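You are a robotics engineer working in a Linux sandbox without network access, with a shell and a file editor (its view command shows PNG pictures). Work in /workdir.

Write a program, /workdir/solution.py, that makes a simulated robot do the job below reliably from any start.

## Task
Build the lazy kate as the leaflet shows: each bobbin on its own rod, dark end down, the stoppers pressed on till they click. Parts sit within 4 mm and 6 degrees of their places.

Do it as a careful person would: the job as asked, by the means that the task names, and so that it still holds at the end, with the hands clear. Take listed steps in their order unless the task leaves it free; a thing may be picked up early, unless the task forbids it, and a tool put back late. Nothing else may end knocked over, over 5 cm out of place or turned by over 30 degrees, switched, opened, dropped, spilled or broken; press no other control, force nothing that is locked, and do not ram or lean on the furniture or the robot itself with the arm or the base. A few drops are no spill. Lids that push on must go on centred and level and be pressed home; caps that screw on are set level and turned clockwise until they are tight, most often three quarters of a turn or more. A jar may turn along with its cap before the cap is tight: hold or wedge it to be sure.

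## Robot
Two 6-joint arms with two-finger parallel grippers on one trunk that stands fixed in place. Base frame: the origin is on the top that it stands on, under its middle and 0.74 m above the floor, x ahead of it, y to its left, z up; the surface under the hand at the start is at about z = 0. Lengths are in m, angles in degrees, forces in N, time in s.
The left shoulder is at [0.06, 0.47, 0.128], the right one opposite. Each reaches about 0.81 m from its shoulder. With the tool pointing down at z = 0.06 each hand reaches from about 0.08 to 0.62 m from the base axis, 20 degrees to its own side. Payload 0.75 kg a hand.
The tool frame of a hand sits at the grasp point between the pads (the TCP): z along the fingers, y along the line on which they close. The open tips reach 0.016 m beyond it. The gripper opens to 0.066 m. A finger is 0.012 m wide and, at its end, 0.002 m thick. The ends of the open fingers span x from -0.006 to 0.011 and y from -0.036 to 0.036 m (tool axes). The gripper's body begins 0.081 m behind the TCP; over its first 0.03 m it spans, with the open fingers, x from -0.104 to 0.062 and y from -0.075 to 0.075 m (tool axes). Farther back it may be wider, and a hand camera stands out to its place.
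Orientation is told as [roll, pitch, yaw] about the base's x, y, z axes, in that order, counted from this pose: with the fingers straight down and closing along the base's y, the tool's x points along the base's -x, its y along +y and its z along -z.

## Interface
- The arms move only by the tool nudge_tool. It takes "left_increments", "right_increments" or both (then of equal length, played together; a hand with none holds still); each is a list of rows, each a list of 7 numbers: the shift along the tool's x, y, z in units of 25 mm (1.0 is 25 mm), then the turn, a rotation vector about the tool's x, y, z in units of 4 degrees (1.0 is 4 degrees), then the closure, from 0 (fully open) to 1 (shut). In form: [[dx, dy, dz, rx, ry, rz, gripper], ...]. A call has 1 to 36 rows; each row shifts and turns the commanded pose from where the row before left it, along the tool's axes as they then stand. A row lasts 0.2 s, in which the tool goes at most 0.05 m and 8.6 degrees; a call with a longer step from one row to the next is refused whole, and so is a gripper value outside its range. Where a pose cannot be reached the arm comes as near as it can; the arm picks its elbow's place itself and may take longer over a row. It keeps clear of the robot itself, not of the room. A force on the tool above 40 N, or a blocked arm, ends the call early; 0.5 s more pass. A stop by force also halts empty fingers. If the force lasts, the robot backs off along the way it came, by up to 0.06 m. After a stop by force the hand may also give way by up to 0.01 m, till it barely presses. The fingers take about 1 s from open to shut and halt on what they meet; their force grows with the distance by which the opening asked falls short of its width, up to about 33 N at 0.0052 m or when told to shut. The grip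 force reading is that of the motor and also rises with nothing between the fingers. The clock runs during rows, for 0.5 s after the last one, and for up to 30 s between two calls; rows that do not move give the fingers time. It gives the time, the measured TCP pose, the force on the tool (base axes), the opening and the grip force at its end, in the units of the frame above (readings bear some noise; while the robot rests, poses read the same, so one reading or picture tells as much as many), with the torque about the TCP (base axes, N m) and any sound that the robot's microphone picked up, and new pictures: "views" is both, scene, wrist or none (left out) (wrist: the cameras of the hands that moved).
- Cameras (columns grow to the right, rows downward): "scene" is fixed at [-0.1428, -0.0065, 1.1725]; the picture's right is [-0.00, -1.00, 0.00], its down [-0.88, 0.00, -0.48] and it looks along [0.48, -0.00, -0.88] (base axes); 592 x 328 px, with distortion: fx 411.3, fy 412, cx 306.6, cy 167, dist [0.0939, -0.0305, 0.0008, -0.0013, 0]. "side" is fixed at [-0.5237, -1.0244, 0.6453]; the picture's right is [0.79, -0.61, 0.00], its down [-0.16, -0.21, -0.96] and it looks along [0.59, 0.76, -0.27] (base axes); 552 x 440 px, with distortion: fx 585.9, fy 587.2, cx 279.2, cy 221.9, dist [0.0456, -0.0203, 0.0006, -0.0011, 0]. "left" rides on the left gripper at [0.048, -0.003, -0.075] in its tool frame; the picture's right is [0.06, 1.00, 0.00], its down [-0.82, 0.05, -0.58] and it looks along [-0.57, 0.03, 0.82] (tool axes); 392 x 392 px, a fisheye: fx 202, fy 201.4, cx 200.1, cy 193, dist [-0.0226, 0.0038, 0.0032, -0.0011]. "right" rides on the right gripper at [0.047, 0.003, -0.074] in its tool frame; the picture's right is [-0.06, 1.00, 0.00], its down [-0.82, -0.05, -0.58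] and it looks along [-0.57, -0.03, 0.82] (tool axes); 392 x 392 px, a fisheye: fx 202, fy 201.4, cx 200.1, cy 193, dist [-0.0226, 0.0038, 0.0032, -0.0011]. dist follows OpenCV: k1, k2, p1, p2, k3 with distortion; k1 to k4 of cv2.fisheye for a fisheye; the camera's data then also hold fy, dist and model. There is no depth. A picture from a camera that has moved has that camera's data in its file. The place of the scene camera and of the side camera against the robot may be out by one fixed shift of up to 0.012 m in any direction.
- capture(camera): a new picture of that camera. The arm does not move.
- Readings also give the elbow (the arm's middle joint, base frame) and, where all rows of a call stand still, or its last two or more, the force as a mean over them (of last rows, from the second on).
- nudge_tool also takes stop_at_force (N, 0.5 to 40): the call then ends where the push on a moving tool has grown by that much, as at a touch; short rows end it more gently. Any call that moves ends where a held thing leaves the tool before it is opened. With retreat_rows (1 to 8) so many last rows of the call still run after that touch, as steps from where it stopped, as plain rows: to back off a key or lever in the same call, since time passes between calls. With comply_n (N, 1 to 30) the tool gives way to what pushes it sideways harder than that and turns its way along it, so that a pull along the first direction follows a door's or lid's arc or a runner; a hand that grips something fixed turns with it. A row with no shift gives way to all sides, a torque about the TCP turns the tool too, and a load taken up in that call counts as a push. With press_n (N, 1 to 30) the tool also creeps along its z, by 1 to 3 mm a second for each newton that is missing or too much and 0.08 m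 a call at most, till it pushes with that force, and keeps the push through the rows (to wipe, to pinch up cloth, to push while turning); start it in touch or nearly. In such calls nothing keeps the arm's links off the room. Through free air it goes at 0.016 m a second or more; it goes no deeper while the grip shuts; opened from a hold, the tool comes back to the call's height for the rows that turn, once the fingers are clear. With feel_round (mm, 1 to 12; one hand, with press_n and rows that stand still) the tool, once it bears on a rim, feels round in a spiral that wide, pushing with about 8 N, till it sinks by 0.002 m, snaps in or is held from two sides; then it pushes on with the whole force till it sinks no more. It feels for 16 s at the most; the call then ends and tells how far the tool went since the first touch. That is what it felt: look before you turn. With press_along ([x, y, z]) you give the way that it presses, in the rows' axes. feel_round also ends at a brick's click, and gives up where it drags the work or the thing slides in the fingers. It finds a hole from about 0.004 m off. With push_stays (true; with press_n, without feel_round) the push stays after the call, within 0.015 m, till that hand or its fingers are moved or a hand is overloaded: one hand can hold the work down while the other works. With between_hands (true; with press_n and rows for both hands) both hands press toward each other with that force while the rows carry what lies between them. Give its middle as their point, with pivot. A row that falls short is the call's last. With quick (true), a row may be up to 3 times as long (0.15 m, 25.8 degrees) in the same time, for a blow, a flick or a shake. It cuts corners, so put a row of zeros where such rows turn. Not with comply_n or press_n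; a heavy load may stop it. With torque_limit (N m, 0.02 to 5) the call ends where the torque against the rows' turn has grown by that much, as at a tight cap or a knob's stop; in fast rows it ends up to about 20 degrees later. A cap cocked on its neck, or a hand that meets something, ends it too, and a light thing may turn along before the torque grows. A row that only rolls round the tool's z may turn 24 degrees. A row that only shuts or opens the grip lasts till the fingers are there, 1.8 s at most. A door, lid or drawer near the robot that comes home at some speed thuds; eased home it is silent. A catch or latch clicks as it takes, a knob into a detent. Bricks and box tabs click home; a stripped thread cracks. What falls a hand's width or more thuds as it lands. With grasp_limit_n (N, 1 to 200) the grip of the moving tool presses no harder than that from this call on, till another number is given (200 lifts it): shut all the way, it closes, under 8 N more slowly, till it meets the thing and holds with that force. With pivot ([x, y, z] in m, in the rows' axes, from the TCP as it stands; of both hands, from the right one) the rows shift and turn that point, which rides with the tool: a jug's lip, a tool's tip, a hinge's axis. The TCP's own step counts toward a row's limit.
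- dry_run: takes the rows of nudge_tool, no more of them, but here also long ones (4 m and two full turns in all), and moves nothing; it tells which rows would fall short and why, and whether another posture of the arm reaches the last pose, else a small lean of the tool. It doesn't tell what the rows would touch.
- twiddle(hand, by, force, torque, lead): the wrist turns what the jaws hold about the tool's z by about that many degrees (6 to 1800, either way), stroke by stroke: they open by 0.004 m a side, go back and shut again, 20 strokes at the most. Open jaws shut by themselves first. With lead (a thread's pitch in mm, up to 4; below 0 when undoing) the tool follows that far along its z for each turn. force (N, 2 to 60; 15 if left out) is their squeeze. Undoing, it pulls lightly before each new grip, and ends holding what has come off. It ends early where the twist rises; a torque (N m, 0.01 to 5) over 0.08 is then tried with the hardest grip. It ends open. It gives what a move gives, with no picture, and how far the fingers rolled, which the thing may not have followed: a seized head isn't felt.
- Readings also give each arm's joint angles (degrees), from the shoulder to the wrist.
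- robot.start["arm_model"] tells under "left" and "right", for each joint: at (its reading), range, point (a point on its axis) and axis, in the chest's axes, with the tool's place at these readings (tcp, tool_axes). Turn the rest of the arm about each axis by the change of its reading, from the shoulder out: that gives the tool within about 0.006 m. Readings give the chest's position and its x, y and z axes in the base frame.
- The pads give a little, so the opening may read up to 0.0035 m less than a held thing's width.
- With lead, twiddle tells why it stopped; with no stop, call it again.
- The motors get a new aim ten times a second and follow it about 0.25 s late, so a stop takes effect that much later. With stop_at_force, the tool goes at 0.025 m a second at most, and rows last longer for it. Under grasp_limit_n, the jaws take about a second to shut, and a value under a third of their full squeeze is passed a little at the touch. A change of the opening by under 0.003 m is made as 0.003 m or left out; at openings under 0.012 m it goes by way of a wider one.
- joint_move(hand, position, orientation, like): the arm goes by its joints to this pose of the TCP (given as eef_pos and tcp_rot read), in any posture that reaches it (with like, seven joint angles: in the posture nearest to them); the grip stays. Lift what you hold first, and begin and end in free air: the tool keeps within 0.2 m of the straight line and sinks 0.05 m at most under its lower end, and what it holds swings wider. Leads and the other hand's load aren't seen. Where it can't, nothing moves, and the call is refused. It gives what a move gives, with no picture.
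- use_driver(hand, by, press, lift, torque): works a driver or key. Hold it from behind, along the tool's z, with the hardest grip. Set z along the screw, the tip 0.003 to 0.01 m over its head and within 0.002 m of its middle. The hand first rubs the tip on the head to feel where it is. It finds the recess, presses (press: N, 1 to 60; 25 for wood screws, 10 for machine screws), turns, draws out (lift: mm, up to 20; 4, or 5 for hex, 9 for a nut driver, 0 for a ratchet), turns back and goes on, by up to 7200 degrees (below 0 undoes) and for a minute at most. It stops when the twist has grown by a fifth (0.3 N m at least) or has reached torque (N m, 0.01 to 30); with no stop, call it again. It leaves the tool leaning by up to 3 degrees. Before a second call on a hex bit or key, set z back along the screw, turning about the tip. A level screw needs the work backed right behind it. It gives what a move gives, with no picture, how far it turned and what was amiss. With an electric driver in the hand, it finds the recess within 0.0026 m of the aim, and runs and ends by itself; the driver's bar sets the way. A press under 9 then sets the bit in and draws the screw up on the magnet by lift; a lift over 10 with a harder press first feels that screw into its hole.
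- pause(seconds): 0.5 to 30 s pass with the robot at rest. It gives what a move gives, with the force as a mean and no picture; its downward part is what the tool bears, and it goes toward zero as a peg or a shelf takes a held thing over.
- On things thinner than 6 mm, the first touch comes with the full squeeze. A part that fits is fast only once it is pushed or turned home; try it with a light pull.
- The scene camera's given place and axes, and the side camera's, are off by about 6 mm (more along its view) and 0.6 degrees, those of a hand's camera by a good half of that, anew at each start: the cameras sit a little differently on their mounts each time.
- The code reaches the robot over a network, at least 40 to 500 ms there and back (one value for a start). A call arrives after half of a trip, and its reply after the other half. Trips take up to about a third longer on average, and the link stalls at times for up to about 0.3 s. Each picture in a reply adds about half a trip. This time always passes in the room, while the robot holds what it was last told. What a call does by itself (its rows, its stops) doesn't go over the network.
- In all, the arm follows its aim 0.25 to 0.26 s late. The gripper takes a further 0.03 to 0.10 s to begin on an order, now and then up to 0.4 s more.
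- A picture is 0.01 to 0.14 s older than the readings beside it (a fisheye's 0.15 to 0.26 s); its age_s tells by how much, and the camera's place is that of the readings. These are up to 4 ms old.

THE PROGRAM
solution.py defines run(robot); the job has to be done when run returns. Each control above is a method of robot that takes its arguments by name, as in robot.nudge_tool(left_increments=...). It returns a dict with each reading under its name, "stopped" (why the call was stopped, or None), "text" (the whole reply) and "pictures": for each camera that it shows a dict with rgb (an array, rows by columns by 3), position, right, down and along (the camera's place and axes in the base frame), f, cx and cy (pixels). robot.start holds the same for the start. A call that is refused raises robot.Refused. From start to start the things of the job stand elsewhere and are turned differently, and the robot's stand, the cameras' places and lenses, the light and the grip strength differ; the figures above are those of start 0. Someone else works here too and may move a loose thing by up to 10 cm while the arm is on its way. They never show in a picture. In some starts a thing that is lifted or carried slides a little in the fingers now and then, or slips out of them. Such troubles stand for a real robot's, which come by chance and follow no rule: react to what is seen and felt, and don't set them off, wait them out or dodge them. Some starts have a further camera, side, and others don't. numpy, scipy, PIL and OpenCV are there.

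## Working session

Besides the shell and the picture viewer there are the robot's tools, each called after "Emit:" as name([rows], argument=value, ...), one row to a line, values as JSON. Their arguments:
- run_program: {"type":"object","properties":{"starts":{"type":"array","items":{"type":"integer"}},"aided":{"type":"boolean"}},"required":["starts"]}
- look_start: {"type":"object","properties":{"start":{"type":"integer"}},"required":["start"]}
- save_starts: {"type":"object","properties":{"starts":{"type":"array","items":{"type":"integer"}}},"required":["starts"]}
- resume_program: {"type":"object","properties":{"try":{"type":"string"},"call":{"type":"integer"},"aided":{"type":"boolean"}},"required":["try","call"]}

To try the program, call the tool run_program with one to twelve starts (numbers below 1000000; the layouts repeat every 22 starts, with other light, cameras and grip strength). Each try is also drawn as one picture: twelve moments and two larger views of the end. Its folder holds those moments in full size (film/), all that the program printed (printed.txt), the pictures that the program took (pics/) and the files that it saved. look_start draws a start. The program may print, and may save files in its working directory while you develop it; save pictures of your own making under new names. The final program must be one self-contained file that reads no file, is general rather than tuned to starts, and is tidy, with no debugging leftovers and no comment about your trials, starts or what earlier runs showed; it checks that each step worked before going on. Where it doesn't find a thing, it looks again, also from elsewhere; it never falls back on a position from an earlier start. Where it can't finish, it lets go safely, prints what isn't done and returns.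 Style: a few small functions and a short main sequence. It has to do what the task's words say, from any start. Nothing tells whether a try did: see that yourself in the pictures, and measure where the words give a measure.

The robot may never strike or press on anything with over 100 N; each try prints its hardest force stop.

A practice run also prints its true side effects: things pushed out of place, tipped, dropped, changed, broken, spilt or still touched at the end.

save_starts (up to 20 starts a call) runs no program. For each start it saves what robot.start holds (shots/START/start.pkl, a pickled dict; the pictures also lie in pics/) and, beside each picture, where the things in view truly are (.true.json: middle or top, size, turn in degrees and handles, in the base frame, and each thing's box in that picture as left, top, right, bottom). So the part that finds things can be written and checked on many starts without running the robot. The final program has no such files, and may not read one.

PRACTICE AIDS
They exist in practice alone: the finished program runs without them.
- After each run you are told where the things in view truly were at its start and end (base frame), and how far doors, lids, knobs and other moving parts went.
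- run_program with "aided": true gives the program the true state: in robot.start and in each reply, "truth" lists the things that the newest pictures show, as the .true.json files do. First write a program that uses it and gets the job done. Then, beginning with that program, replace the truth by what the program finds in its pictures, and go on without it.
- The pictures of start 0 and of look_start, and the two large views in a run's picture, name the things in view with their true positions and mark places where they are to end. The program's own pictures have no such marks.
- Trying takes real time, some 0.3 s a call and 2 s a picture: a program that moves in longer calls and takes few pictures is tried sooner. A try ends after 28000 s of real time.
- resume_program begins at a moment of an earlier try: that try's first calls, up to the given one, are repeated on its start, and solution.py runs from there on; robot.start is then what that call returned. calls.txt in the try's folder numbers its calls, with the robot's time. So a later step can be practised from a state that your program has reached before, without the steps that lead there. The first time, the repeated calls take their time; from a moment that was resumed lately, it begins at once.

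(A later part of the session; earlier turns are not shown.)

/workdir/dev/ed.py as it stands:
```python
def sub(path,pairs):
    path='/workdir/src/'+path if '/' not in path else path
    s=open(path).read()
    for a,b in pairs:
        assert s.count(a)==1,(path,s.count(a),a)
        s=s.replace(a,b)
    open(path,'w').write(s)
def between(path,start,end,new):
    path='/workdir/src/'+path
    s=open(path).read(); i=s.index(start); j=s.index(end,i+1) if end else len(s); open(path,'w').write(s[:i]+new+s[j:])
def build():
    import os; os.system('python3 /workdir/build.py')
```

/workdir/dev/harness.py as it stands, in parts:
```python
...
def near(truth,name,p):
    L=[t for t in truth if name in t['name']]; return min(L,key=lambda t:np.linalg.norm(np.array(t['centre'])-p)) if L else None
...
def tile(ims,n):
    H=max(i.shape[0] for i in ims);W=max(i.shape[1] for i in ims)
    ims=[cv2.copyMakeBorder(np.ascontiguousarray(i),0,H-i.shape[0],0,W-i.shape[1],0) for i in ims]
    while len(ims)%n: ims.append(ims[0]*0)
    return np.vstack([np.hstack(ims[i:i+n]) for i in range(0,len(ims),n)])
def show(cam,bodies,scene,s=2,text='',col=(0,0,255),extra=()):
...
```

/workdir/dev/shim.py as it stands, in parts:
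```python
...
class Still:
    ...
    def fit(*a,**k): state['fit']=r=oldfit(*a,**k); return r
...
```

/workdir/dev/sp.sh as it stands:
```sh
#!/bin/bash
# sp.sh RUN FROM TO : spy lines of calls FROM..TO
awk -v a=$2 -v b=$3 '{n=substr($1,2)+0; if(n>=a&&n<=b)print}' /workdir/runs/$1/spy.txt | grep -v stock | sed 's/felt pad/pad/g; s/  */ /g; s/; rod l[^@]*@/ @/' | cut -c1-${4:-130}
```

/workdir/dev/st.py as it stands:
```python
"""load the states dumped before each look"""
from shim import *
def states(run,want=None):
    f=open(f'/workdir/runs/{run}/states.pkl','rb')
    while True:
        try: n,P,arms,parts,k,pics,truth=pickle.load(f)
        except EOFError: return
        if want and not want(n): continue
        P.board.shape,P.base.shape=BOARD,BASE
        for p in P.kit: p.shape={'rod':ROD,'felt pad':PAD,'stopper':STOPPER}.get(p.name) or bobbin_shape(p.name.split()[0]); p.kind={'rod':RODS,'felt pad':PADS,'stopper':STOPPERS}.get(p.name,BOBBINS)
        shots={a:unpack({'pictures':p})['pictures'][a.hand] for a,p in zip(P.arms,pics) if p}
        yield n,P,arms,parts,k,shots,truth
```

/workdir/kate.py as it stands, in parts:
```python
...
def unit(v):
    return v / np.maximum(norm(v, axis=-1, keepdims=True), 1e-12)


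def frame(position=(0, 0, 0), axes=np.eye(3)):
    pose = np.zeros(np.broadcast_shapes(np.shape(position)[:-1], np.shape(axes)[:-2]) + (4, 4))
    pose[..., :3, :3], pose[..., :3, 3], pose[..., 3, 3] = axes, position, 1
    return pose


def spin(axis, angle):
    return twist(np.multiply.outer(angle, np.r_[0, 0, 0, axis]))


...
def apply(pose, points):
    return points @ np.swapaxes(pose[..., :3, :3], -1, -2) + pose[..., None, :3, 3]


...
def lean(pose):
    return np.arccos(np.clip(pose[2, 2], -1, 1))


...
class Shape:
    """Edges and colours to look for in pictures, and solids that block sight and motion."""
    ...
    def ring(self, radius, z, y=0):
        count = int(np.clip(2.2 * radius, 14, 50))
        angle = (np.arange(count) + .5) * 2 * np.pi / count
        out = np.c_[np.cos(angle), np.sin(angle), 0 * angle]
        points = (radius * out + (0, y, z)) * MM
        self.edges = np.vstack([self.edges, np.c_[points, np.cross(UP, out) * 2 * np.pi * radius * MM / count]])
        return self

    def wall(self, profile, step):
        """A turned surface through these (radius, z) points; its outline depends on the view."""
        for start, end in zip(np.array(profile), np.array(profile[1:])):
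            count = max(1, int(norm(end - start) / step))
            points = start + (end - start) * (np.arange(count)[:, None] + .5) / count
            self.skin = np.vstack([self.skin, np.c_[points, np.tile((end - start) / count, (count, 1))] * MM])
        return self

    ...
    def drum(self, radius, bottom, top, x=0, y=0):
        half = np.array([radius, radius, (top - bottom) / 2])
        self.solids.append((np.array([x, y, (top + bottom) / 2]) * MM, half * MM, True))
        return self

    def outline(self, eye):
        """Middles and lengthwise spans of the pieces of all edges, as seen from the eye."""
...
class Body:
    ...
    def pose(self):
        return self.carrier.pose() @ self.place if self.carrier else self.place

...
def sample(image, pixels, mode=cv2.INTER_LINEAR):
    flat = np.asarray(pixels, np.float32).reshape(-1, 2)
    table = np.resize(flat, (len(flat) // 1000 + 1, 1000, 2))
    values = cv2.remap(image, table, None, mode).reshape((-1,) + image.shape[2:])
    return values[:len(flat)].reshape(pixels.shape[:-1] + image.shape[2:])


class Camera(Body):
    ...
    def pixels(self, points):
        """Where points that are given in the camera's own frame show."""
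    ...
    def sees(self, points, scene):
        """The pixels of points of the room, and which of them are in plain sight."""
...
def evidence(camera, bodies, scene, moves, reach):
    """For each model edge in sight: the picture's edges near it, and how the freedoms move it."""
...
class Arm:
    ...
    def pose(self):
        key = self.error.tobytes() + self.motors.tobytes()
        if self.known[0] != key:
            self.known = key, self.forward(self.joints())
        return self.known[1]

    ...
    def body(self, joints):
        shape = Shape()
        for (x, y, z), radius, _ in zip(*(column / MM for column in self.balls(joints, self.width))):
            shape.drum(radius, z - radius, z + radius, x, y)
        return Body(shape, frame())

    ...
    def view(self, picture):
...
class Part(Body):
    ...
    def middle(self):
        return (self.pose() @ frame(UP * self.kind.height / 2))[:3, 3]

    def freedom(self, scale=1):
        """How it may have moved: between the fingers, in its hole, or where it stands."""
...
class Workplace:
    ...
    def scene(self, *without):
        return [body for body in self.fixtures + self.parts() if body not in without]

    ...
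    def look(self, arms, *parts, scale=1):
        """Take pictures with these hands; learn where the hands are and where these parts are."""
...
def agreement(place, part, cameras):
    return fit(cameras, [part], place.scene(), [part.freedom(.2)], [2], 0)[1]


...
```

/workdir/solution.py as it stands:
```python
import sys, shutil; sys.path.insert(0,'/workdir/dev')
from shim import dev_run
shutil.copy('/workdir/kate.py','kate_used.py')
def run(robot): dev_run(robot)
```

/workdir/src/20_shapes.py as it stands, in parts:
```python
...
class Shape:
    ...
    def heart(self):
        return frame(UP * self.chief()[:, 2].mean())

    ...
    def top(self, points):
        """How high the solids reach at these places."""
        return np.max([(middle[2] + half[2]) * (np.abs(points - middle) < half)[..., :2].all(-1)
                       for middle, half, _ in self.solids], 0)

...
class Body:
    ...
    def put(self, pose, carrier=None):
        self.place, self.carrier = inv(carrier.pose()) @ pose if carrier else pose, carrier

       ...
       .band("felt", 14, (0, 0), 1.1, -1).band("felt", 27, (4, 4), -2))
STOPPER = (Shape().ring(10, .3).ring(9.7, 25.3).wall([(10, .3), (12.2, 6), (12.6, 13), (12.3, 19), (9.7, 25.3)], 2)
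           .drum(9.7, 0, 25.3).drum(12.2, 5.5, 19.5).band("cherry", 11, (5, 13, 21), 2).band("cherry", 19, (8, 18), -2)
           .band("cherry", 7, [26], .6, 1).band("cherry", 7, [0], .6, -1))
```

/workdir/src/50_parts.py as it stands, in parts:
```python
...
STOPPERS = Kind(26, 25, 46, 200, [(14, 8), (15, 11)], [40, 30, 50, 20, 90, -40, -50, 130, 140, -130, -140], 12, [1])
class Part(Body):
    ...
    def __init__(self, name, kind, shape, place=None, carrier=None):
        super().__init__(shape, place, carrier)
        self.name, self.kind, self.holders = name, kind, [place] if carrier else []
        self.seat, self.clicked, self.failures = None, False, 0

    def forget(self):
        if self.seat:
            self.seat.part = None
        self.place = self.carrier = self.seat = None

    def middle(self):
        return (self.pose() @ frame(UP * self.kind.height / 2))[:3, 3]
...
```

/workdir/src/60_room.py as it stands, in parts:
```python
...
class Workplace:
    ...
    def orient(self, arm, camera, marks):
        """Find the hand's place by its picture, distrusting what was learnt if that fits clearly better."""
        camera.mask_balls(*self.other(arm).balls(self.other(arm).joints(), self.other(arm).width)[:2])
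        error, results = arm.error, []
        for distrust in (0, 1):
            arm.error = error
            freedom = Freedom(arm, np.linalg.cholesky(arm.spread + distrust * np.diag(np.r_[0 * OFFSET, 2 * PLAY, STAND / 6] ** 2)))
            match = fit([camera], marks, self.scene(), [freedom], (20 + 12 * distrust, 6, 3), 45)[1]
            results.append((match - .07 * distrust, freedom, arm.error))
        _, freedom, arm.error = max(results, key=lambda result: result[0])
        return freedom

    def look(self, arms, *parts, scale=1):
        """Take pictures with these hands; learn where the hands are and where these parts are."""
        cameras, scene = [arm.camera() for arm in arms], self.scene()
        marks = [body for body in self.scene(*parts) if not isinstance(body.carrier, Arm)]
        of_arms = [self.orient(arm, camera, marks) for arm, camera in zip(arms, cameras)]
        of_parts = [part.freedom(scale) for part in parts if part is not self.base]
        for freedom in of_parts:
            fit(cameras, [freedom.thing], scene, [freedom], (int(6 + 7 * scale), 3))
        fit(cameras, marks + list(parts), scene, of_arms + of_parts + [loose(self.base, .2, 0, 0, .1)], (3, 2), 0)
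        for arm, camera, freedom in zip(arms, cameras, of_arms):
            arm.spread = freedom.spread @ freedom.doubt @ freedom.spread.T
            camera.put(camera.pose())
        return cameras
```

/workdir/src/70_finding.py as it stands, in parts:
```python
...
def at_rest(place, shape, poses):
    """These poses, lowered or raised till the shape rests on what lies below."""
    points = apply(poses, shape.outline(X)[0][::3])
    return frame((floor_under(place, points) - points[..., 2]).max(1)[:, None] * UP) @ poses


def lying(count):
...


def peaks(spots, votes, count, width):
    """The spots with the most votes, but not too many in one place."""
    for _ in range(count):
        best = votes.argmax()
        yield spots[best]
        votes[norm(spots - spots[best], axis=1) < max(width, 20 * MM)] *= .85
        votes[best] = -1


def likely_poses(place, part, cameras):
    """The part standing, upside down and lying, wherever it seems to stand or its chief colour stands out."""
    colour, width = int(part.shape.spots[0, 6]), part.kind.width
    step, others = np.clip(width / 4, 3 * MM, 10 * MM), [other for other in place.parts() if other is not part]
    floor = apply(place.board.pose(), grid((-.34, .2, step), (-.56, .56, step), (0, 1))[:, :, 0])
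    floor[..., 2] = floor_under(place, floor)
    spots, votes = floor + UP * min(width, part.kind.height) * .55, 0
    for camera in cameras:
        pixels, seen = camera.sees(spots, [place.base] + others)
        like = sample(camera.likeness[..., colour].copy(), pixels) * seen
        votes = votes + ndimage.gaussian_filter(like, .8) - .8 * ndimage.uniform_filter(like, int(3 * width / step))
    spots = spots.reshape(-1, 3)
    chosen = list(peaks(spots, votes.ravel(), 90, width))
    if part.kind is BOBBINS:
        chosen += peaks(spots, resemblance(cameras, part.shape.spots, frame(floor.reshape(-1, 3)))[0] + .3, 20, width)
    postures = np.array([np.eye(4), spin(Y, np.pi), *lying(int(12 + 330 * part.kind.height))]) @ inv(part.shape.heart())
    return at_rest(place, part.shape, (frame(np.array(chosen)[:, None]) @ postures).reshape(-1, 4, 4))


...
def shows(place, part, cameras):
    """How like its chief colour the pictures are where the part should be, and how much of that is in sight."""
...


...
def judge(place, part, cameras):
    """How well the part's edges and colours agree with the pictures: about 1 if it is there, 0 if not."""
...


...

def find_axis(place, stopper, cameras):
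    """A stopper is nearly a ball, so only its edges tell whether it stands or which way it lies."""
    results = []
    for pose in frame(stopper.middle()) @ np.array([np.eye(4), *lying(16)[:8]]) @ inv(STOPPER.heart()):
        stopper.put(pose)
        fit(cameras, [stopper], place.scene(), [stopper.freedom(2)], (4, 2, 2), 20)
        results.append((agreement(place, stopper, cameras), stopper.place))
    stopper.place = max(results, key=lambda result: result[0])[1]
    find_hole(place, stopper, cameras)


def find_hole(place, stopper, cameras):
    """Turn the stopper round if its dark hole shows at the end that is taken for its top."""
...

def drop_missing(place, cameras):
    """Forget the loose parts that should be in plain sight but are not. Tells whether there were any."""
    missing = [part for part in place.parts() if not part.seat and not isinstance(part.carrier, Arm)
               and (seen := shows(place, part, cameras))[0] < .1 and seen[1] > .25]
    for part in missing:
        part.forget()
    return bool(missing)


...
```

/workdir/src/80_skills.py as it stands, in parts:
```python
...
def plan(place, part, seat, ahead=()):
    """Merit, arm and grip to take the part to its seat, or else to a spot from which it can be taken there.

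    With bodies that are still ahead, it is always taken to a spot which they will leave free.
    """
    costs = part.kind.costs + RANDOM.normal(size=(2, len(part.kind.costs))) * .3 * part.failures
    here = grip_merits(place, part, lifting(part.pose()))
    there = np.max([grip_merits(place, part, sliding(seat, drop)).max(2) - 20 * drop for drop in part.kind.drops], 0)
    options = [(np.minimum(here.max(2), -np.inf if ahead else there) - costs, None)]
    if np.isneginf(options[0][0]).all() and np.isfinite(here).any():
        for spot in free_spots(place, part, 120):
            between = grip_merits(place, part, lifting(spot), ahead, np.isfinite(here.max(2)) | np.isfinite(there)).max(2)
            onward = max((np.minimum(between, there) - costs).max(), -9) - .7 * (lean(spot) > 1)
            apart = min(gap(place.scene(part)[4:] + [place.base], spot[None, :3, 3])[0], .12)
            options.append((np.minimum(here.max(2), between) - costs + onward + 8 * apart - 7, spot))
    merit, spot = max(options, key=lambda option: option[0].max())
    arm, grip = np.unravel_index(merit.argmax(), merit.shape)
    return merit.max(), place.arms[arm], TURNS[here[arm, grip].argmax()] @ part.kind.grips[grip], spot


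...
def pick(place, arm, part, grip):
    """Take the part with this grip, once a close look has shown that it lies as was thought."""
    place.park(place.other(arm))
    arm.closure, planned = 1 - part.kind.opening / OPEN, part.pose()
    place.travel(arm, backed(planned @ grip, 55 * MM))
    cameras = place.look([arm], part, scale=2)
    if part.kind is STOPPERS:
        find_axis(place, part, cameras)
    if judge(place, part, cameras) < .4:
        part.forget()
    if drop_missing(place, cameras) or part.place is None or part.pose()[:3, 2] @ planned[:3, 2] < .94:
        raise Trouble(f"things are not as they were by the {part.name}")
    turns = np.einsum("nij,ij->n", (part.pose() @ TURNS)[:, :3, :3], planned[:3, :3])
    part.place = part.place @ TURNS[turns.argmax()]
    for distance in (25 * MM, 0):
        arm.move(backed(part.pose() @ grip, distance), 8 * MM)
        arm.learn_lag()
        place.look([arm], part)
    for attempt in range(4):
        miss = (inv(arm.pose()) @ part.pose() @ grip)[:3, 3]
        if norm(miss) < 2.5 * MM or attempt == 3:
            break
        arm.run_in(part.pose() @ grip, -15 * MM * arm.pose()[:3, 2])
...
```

View /workdir/v/a.jpg

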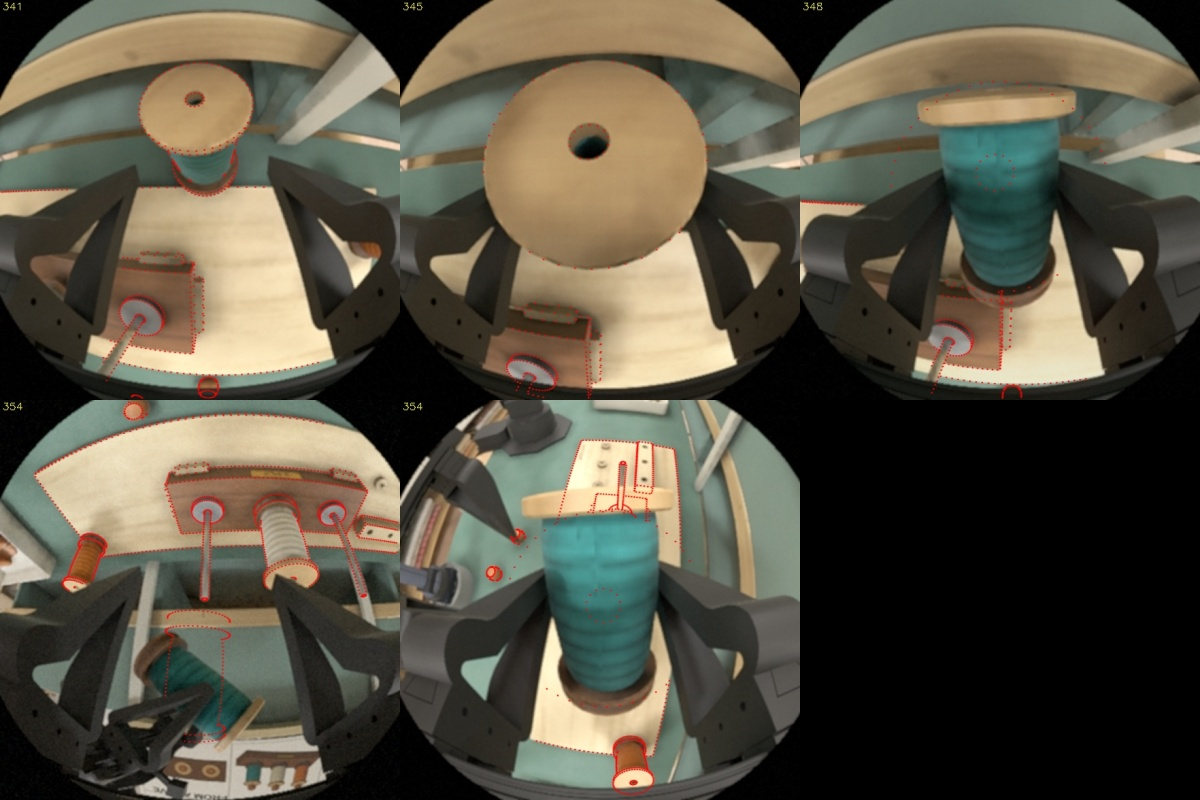

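```bash
cd /workdir; for r in "019_start1 495 499" "019_start10 511 540" "019_start16 529 634" "019_start3 16 20" "019_start3 345 349" "019_start3 560 590"; do dev/sp.sh $r 110 | grep -v -e SURVEY -e 'look lr' -e TROUBLE; echo; done
```

```text
[495 1097s] PICK stopper right [ 297. -101. 21.] grip 50 az 120 tilt 50 least 1
[498 1110s] look r 343 0.65 d 6 stopper l0.3/0 e[-52. 59.1 -1.5] 
[498 1110s] judge -0.05 shows 0.05 0.72

[512 1120s] PRESSED
[513 1120s] PICK stopper left [156. 140. 13.] grip 90 az -136 tilt 10 least 1
[515 1126s] look l 555 0.55 d 1 stopper l89.7/94 e[4.3 5. 1. ] 
[515 1126s] judge 1.09 shows 0.71 0.69
[523 1140s] found stopper l90.2/94 e[3.9 5.4 0.7]
[524 1140s] PICK stopper left [155. 141. 13.] grip 50 az -48 tilt 40 least 1
[527 1155s] look l 268 0.53 d 2 stopper l90.5/94 e[3.9 4.4 0.6] 
[527 1155s] judge 1.03 shows 0.63 0.73
[536 1177s] found stopper l89.8/94 e[4.3 4. 0.4]
[537 1177s] PICK stopper left [155. 140. 12.] grip 50 az 121 tilt 41 least 1
[540 1192s] look l 117 0.78 d 2 stopper l90.0/94 e[4.8 4.4 0.9] 
[540 1192s] judge 0.80 shows 0.48 0.76

[530 1121s] PRESSED
[531 1121s] PICK stopper left [156. -21. 16.] grip 90 az -90 tilt 10 least 1
[533 1127s] look l 587 0.46 d 1 stopper l90.3/180 e[-3.5 -0.7 3.2] 
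[533 1127s] judge 1.01 shows 0.77 0.70
[541 1143s] found stopper l179.9/180 e[-1.7 0.3 3.5]
[542 1143s] PICK stopper right [156. -23. 16.] grip 130 az 110 tilt 50 least 1
[544 1158s] look r 274 0.60 d 3 stopper l179.9/180 e[-2.6 2. 2.6] 
[544 1158s] judge 0.80 shows 0.45 0.60
[552 1174s] found stopper l90.1/180 e[-5.2 8.9 2.5]
[553 1174s] PICK stopper left [153. -14. 15.] grip 90 az 112 tilt 10 least 1
[556 1185s] look l 634 0.53 d 2 stopper l90.0/180 e[-3.2 0.9 2.7] 
[556 1185s] judge 0.66 shows 0.50 0.67
[565 1203s] found stopper l90.0/180 e[-2.1 -0.5 3.1]
[566 1203s] PICK stopper left [156. -23. 16.] grip 50 az -113 tilt 40 least 1
[569 1216s] look l 281 0.64 d 3 stopper l89.6/180 e[-3.3 -1.9 3.3] 
[569 1216s] judge 0.86 shows 0.56 0.75
[578 1235s] found stopper l179.7/180 e[-2.4 -0.1 3.9]
[579 1235s] PICK stopper right [156. -23. 17.] grip 130 az 110 tilt 50 least 1
[581 1250s] look r 280 0.60 d 3 stopper l179.7/180 e[-2.7 2.1 3. ] 
[581 1250s] judge 0.64 shows 0.36 0.73
[583 1254s] look r 180 0.54 d 6 stopper l179.9/180 e[-6. 3. 3.2] 
[585 1256s] look r 120 0.48 d 6 stopper l179.9/180 e[-5.2 2.6 3.3] 
[587 1261s] look r 118 0.45 d 4 stopper l179.9/180 e[-6.6 2.1 3.4] 
[589 1266s] look r 109 0.47 d 3 stopper l179.9/180 e[-7.1 2.6 3.7] 
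[591 1270s] look r 116 0.45 d 0 stopper l179.9/180 e[-7.2 2.8 3.9] 
[594 1275s] look r 303 0.52 d 4 stopper l176.3/174 e[-2.2 8.5 4.2] 
[594 1275s] width 0.0235
[594 1275s] PUT stopper [ 153. -212. 10.] 90
[596 1285s] way 0 az -51
[597 1286s] look r 142 0.77 d 5 stopper l91.0/94 e[ 1.2 2.3 -3.8] 
[599 1288s] look r 122 0.74 d 1 stopper l90.6/94 e[ 0.8 1.3 -4.1] 
[601 1291s] look r 89 0.73 d 3 stopper l89.5/93 e[ 3.8 2.7 -3.5] 
[605 1298s] look r 198 0.50 d 3 stopper l89.3/94 e[-18.5 41.4 -1. ] 
[606 1298s] PICK stopper right [ 161. -222. 11.] grip 50 az 121 tilt 39 least 1
[609 1311s] look r 194 0.55 d 4 stopper l89.3/94 e[-17.9 41.2 -1. ] 
[609 1311s] judge -0.00 shows 0.00 0.73
[620 1334s] look l 870 0.67 d 3 
[623 1342s] look r 809 0.59 d 3 
[624 1346s] judge -0.23 shows 0.10 1.27
[624 1346s] locate 1.09 stopper l90.0/94 e[ 1.5 -0.8 1.5]
[624 1346s] found stopper l90.0/94 e[ 1.5 -0.8 1.5]
[625 1346s] PICK stopper right [ 181. -264. 14.] grip 50 az -179 tilt 40 least 1
[628 1358s] look r 81 0.61 d 3 stopper l90.0/94 e[-1.4 -2.2 1.9] 
[628 1358s] judge 0.79 shows 0.45 0.70

[16 38s] locate 0.96 grey bobbin l0.1/0 e[ 13.3 -18. 0.5]
[16 38s] locate 0.98 teal bobbin l9.7/11 e[ 15.7 -21. -0.5]
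[16 38s] locate 0.99 orange bobbin l0.5/0 e[ 12.9 -19.1 0.7]
[16 38s] locate 1.11 stopper l0.1/0 e[ 15.7 -19.5 -1.6]
[16 38s] locate 1.07 stopper l0.1/0 e[ 14.6 -18.7 -0.9]
[16 38s] locate 1.08 stopper l0.1/0 e[ 14.3 -18.9 -1.2]
[16 38s] found rod l0.0/0 e[ 16.4 -19.4 -0. ]; rod l0.0/0 e[ 16.9 -19.4 -0. ]; rod l0.0/0 e[ 17.3 -19.4 -0. ];
[17 38s] PICK teal bobbin left [483. 49. 55.] grip 45 az 21 tilt 36 least 1
[20 68s] look l 534 0.69 d 2 teal bobbin l11.2/11 e[ 15.5 -20.5 -1. ] 
[20 68s] judge 0.57 shows 0.34 0.19

[345 820s] PICK orange bobbin left [ 358. -215. 60.] grip 55 az -40 tilt 55 least 1
[349 841s] look l 258 0.80 d 2 orange bobbin l0.2/0 e[ 13.5 -19.8 -0. ] 
[349 841s] judge 0.83 shows 0.83 0.30

[560 1285s] PRESSED
[560 1285s] INSPECT
[563 1296s] look l 865 0.66 d 1 
[566 1309s] look r 930 0.51 d 2 
[567 1315s] judge 0.71 shows 0.39 1.16
[567 1315s] judge 0.62 shows 0.40 1.16
[567 1315s] judge 0.85 shows 0.59 0.43
[567 1315s] judge 0.94 shows 0.61 0.80
[567 1315s] judge 1.06 shows 0.75 0.81
[574 1327s] look l 866 0.63 d 1 
[577 1335s] look r 849 0.57 d 1 
[578 1340s] judge 0.91 shows 0.72 0.93
[578 1340s] found 
[578 1340s] INSPECT
[580 1347s] look l 854 0.67 d 0 
[583 1359s] look r 929 0.52 d 2 
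[584 1365s] judge 0.74 shows 0.42 1.16
[584 1365s] judge 0.65 shows 0.41 1.16
[584 1365s] judge 0.79 shows 0.55 0.43
[584 1365s] judge 0.92 shows 0.62 0.80
[584 1365s] judge 1.08 shows 0.79 0.81
[584 1365s] judge 0.83 shows 0.62 0.36
[584 1365s] seen grey bobbin l0.8/0 e[ 15.1 -18.9 1.3]; teal bobbin l0.6/0 e[ 14. -19.6 1. ]; orange bobbin l0
```

```bash
cd /workdir/dev; cat > m7.py <<'E'
from st import *
ims=[]; Z=6
for a in sys.argv[1:]:
  run,ns=a.split(':'); ns=eval(ns+',')
  for n,P,arms,parts,k,shots,truth in states(run,lambda n:n in ns):
    Arm.camera=lambda a:a.view(shots[a]); cams=P.look(arms,*parts,**k)
    for c in cams:
        u=c.pixels(apply(inv(c.pose()),parts[0].middle()[None]))[0]; d=norm(parts[0].middle()-c.pose()[:3,3]); Z=round(d*42,1); x,y=np.clip(u*Z-(150,150),0,int(392*Z)-300).astype(int)
        im=show(c,[],[],Z)
        Q=apply(parts[0].pose(),parts[0].shape.outline((inv(parts[0].pose())@c.pose())[:3,3])[0]); U,ok=c.sees(Q,P.scene())
        for q in (U[ok]+.5)*Z-.5: cv2.circle(im,tuple(np.rint(q).astype(int)),1,(255,0,0),-1)
        ims.append(cv2.putText(im[y:y+300,x:x+300].copy(),str(n),(3,14),0,.5,(0,255,255),1))
cv2.imwrite('/workdir/v/a.jpg',tile(ims[:8],4))
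E
python3 m7.py 019_start16:533,544,583,591,597 018_start15:394,426,489
```

```text
(no output)
```

View /workdir/v/a.jpg

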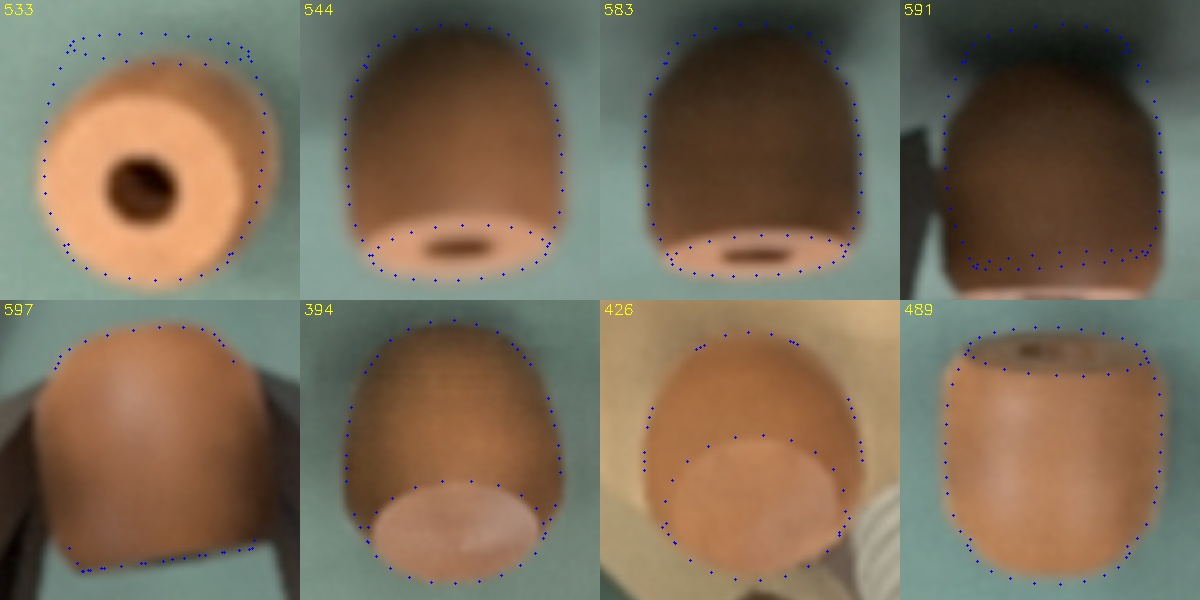

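```bash
cd /workdir/dev; cat > m8.py <<'E'
from st import *
def sto(r0,r1,z1,r2,z2,r3,z3,r4,H,rh):
    s=Shape().ring(r0,0).ring(r4,H).ring(rh,0).wall([(r0,0),(r1,z1),(r2,z2),(r3,z3),(r4,H)],1.5)
    s.drum(min(r0,r4),0,H).drum(r2-.3,z1,z3); return s
V=[]
for run in ('019_start16','018_start15','019_start10','019_start0','019_start9'):
  for n,P,arms,parts,k,shots,truth in states(run,lambda n:n>380):
    if not parts or parts[0].name!='stopper' or len(arms)>1 and n%3: continue
    p=parts[0]; t=near(truth,'stopper',p.middle())
    if abs(lean(p.pose())/DEG-t['tilt'])>8: continue
    Arm.camera=lambda a:a.view(shots[a]); cams=P.look(arms,*parts,**k)
    if agreement(P,p,cams)>.45: V.append((cams,p,p.place,P.scene(),t['tilt']))
print(len(V),sum(v[4]>45 for v in V),near(truth,'stopper',p.middle()))
def score(q,refit=False):
    S=sto(*q); tot=[]
    for i,(cams,p,place,scene,tilt) in enumerate(V):
        p.shape=S; p.place=place; fit(cams,[p],scene,[p.freedom(1)],(5,2) if refit else (2,),20 if refit else 0); e=[]
        if refit: V[i]=(cams,p,p.place,scene,tilt)
        for c in cams:
            at,s,_=evidence(c,[p],scene,{p:np.zeros((6,1)),c:np.zeros((6,1))},2); e+=list((s*np.exp(-.5*(at/.6)**2)).max(1))
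        tot+=[np.mean(e)]*(3 if tilt>45 else 1)
    return np.mean(tot)
q=np.array([10.5,12.5,4,12.5,12,12.2,19,9,26,3.7]); best=score(q,1); best=score(q); print(best)
for d0 in (.6,.3,.15):
  for i in range(10):
    for d in (-d0,d0):
        for _ in range(4):
            t=q.copy(); t[i]+=d*(2 if i in(2,4,6) else 1); s=score(t)
            if s>best: q,best=t,s
            else: break
  score(q,1); best=score(q); print(q.round(2).tolist(),best,flush=True)
E
time python3 m8.py
```

```text
171 15 {'name': 'wooden stopper', 'centre': [0.326, 0.155, 0.168], 'size': [0.026, 0.026, 0.026], 'yaw': -136.0, 'tilt': 0, 'foot_top_z': [0.155, 0.181]}
0.5281405
[8.1, 11.9, 2.8, 12.5, 14.4, 12.8, 20.2, 9.0, 25.4, 1.3] 0.64688915
[8.4, 12.2, 2.8, 12.8, 15.0, 12.2, 20.2, 9.0, 25.1, 1.3] 0.68434757
[8.4, 12.05, 1.9, 12.8, 14.7, 12.2, 20.2, 9.0, 25.1, 1.3] 0.6956215
real	3m21.403s
user	3m38.053s
sys	0m1.391s
```

```bash
cd /workdir/dev; python3 - <<'E'
from ed import *
sub('20_shapes.py',[('''(Shape().ring(10, .3).ring(9.7, 25.3).wall([(10, .3), (12.2, 6), (12.6, 13), (12.3, 19), (9.7, 25.3)], 2)
           .drum(9.7, 0, 25.3).drum(12.2, 5.5, 19.5).band''','''(Shape().ring(10.3, .2).ring(3.7, .2).ring(9, 25.6).wall([(10.3, .2), (12.5, 3.8), (12.8, 13), (12.2, 20.3), (9, 25.6)], 1.7)
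           .drum(10.3, .2, 20).drum(9, .2, 25.6).drum(12.4, 3.8, 20).band''')])
between('70_finding.py','def find_axis','def drop_missing','''def hole_below(place, stopper, camera):
    """How much the picture speaks for the stopper's dark hole being at its lower end and not at its top."""
    pose, vote = stopper.pose(), 0
    for height, sign in [(0, -1), (STOPPERS.height, 1)]:
        points = apply(pose, np.vstack([RING * 1.2 * MM, RING * 2.5 * MM, RING * 7 * MM]) + height * UP)
        pixels, seen = camera.sees(points, place.scene(stopper))
        facing = sign * unit(camera.pose()[:3, 3] - points[0]) @ pose[:3, 2]
        if facing > .2 and seen.mean() > .8:
            light = np.log(sample(camera.rgb, pixels).mean(1) + .04)
            vote -= sign * facing * np.clip(np.median(light[24:]) - light[:24].min() - .22, -.22, .5)
    return vote


def find_axis(place, stopper, cameras):
    """A stopper is nearly a ball, so each picture since it was found has a vote on how it stands or lies."""
    poses, middle = at_rest(place, STOPPER, frame(stopper.middle()) @ postures(STOPPER, 16)), stopper.middle()
    for camera in cameras:
        weight = shows(place, stopper, [camera])[1] * camera.focal[0] / norm(camera.pose()[:3, 3] - middle)
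        for i, pose in enumerate(poses if weight else []):
            stopper.put(pose)
            match = fit([camera], [stopper], place.scene(), [stopper.freedom(2)], (5, 2, 2), 15)[1]
            stopper.votes[i] += weight * (match + .6 * hole_below(place, stopper, camera))
        stopper.put(poses[0])
    stopper.put(poses[stopper.votes.argmax()])
    fit(cameras, [stopper], place.scene(), [stopper.freedom(2)], (6, 3, 2, 2), 30)


''')
sub('70_finding.py',[('''def peaks(''','''def postures(shape, count):
    """Standing, upside down and lying in so many directions, with the heart of the shape at the origin."""
    return np.array([np.eye(4), spin(Y, np.pi), *lying(count)]) @ inv(shape.heart())


def peaks('''),
('''    postures = np.array([np.eye(4), spin(Y, np.pi), *lying(int(12 + 330 * part.kind.height))]) @ inv(part.shape.heart())
    return at_rest(place, part.shape, (frame(np.array(chosen)[:, None]) @ postures).reshape(-1, 4, 4))''',
'''    poses = frame(np.array(chosen)[:, None]) @ postures(part.shape, int(12 + 330 * part.kind.height))
    return at_rest(place, part.shape, poses.reshape(-1, 4, 4))'''),
('''    if part.kind is STOPPERS:
        find_axis(place, part, cameras)
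    return merit''','''    return merit'''),
('''        part.forget()


def look_out''','''        part.forget()
    elif part.kind is STOPPERS:
        find_axis(place, part, cameras)


def look_out''')])
sub('50_parts.py',[("self.seat, self.clicked, self.failures = None, False, 0","self.seat, self.clicked, self.failures, self.votes = None, False, 0, np.zeros(18)"),
("        self.place = self.carrier = self.seat = None\n","        self.place = self.carrier = self.seat = None\n        self.votes *= 0\n")])
sub('60_room.py',[('''            match = fit([camera], marks, self.scene(), [freedom], (20 + 12 * distrust, 6, 3), 45)[1]
            results.append((match - .07 * distrust, freedom, arm.error))''','''            count, match = fit([camera], marks, self.scene(), [freedom], (20 + 12 * distrust, 6, 3), 45)
            results.append((match - distrust * (.06 + 12 / (count + 1)), freedom, arm.error))'''),
("        marks = [body for body in self.scene(*parts) if not isinstance(body.carrier, Arm)]","        marks = [body for body in scene if not isinstance(body.carrier, Arm)]"),
("fit(cameras, marks + list(parts), scene,","fit(cameras, [body for body in scene if body in marks or body in parts], scene,")])
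sub('80_skills.py',[("    if part.kind is STOPPERS:\n        find_hole(place, part, cameras)\n","    if part.kind is STOPPERS and sum(hole_below(place, part, camera) for camera in cameras) < -.1:\n        part.place = part.place @ frame(UP * STOPPERS.height) @ spin(Y, np.pi)\n")])
build()
sub('/workdir/dev/st.py',[("p.kind={","p.votes=np.zeros(18); p.kind={")])
E
cat > m9.py <<'E'
from st import *
import glob,collections
# stopper axis at pick looks; agreement of held parts
H=collections.defaultdict(list)
for run in sys.argv[1:]:
  out=''
  for n,P,arms,parts,k,shots,truth in states(run):
    if not parts: continue
    p=parts[0]; held=isinstance(p.carrier,Arm); Arm.camera=lambda a:a.view(shots[a])
    if held and (k.get('scale')==3 or n%5==0):
        cams=P.look(arms,*parts,**k); t=near(truth,p.name.split()[-1],p.middle()); bad=abs(lean(p.pose())/DEG-t['tilt'])>10
        H[p.name.split()[-1],len(arms),bad].append((agreement(P,p,cams),judge(P,p,cams)))
    elif p.name=='stopper' and k.get('scale')==2 and not p.seat and not held:
        cams=P.look(arms,*parts,**k); find_axis(P,p,cams); t=near(truth,'stopper',p.middle()); v=np.sort(p.votes)[::-1]
        out+=' | %d %.0f/%d m%.2f z%.1f'%(n,lean(p.pose())/DEG,t['tilt'],(v[0]-v[1])/(v[0]+1e-9),(p.middle()[2]-t['centre'][2])*1e3)
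  print(run,out,flush=True)
np.set_printoptions(precision=2)
for k in sorted(H): A=np.array(H[k]); print(k,len(A),'agree',np.percentile(A[:,0],[0,5,50,100]),'judge',np.percentile(A[:,1],[0,5,50,100]))
E
(python3 m9.py 019_start16 019_start2 019_start4 > /tmp/a1 & python3 m9.py 019_start10 019_start3 018_start15 019_start20 > /tmp/a2; wait); cat /tmp/a1 /tmp/a2
```

```text
019_start16  | 437 0/0 m0.16 z-0.9 | 487 0/0 m0.17 z-0.9 | 533 180/180 m0.46 z0.1 | 544 179/180 m0.34 z0.7 | 556 180/180 m0.37 z0.2 | 569 180/180 m0.39 z0.3 | 581 179/180 m0.35 z0.9 | 605 0/94 m0.59 z0.8 | 609 0/94 m0.66 z0.8 | 628 90/94 m0.15 z-0.2
019_start2  | 527 0/0 m0.34 z-1.0 | 580 0/0 m0.13 z-0.5 | 624 0/0 m0.34 z-0.5
019_start4  | 424 0/0 m0.26 z-0.7 | 466 0/0 m0.27 z-1.1 | 511 0/0 m0.41 z-0.6 | 528 0/0 m0.40 z-0.3 | 547 0/0 m0.38 z-0.0 | 569 0/0 m0.27 z-0.0 | 587 0/0 m0.32 z-0.6
('bobbin', 1, np.False_) 14 agree [0.58 0.61 0.63 0.74] judge [0.54 0.63 0.9  1.04]
('bobbin', 1, np.True_) 3 agree [0.13 0.13 0.21 0.23] judge [-0.6  -0.53  0.07  0.17]
('bobbin', 2, np.False_) 24 agree [0.48 0.5  0.59 0.68] judge [0.65 0.72 0.92 1.12]
('bobbin', 2, np.True_) 4 agree [0.05 0.05 0.09 0.16] judge [-0.57 -0.56 -0.5  -0.05]
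('pad', 1, np.False_) 9 agree [0.38 0.48 0.78 0.88] judge [0.04 0.05 0.81 1.03]
('pad', 2, np.False_) 24 agree [0.39 0.43 0.65 0.77] judge [0.45 0.47 0.82 1.02]
('rod', 1, np.False_) 9 agree [0.64 0.67 0.75 0.8 ] judge [0.04 0.05 0.08 0.25]
('rod', 2, np.False_) 27 agree [0.49 0.57 0.66 0.74] judge [0.01 0.02 0.07 0.76]
('stopper', 1, np.False_) 9 agree [0.81 0.81 0.87 0.93] judge [0.65 0.71 0.84 1.11]
('stopper', 2, np.False_) 14 agree [0.53 0.54 0.63 0.77] judge [0.45 0.48 0.65 0.82]
019_start10  | 428 0/0 m0.36 z-1.3 | 472 0/0 m0.36 z-0.7 | 515 90/94 m0.03 z-1.8 | 527 91/94 m0.08 z-1.6 | 540 0/94 m0.09 z0.2
019_start3  | 428 0/0 m0.25 z-1.0 | 472 0/0 m0.34 z-0.9 | 516 0/0 m0.25 z-0.5
018_start15  | 390 0/0 m0.26 z-0.4 | 438 0/0 m0.23 z-1.0 | 487 90/88 m0.04 z-2.6
019_start20  | 450 0/0 m0.28 z-0.6 | 493 0/0 m0.23 z-0.4 | 538 0/0 m0.27 z-1.3
('bobbin', 1, np.False_) 22 agree [0.17 0.32 0.67 0.82] judge [0.2  0.65 0.86 1.18]
('bobbin', 1, np.True_) 2 agree [0.27 0.27 0.27 0.28] judge [0.23 0.24 0.26 0.28]
('bobbin', 2, np.False_) 33 agree [0.27 0.45 0.62 0.69] judge [0.49 0.68 0.97 1.14]
('pad', 1, np.False_) 12 agree [0.6  0.6  0.76 0.91] judge [0.51 0.59 0.77 1.02]
('pad', 2, np.False_) 29 agree [0.54 0.59 0.66 0.75] judge [0.57 0.69 0.89 1.1 ]
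('rod', 1, np.False_) 12 agree [0.65 0.66 0.73 0.82] judge [0.04 0.04 0.16 0.31]
('rod', 2, np.False_) 25 agree [0.5  0.55 0.65 0.81] judge [0.01 0.03 0.1  0.66]
('stopper', 1, np.False_) 12 agree [0.57 0.63 0.82 0.92] judge [0.31 0.41 0.84 1.04]
('stopper', 2, np.False_) 37 agree [0.43 0.52 0.64 0.79] judge [0.4  0.43 0.61 0.97]
```

```bash
cd /workdir; ls; wc -l src/*.py kate.py solution.py
```

```text
__pycache__
build.py
dev
kate.py
kate_019.py
pics
runs
sheet.py
shots
solution.py
src
start0
tile.py
up.py
v
    69 src/10_geometry.py
   179 src/20_shapes.py
   191 src/30_vision.py
   208 src/40_arm.py
   102 src/50_parts.py
   131 src/60_room.py
   198 src/70_finding.py
   245 src/80_skills.py
    87 src/90_main.py
  1410 kate.py
     4 solution.py
  2824 total
```

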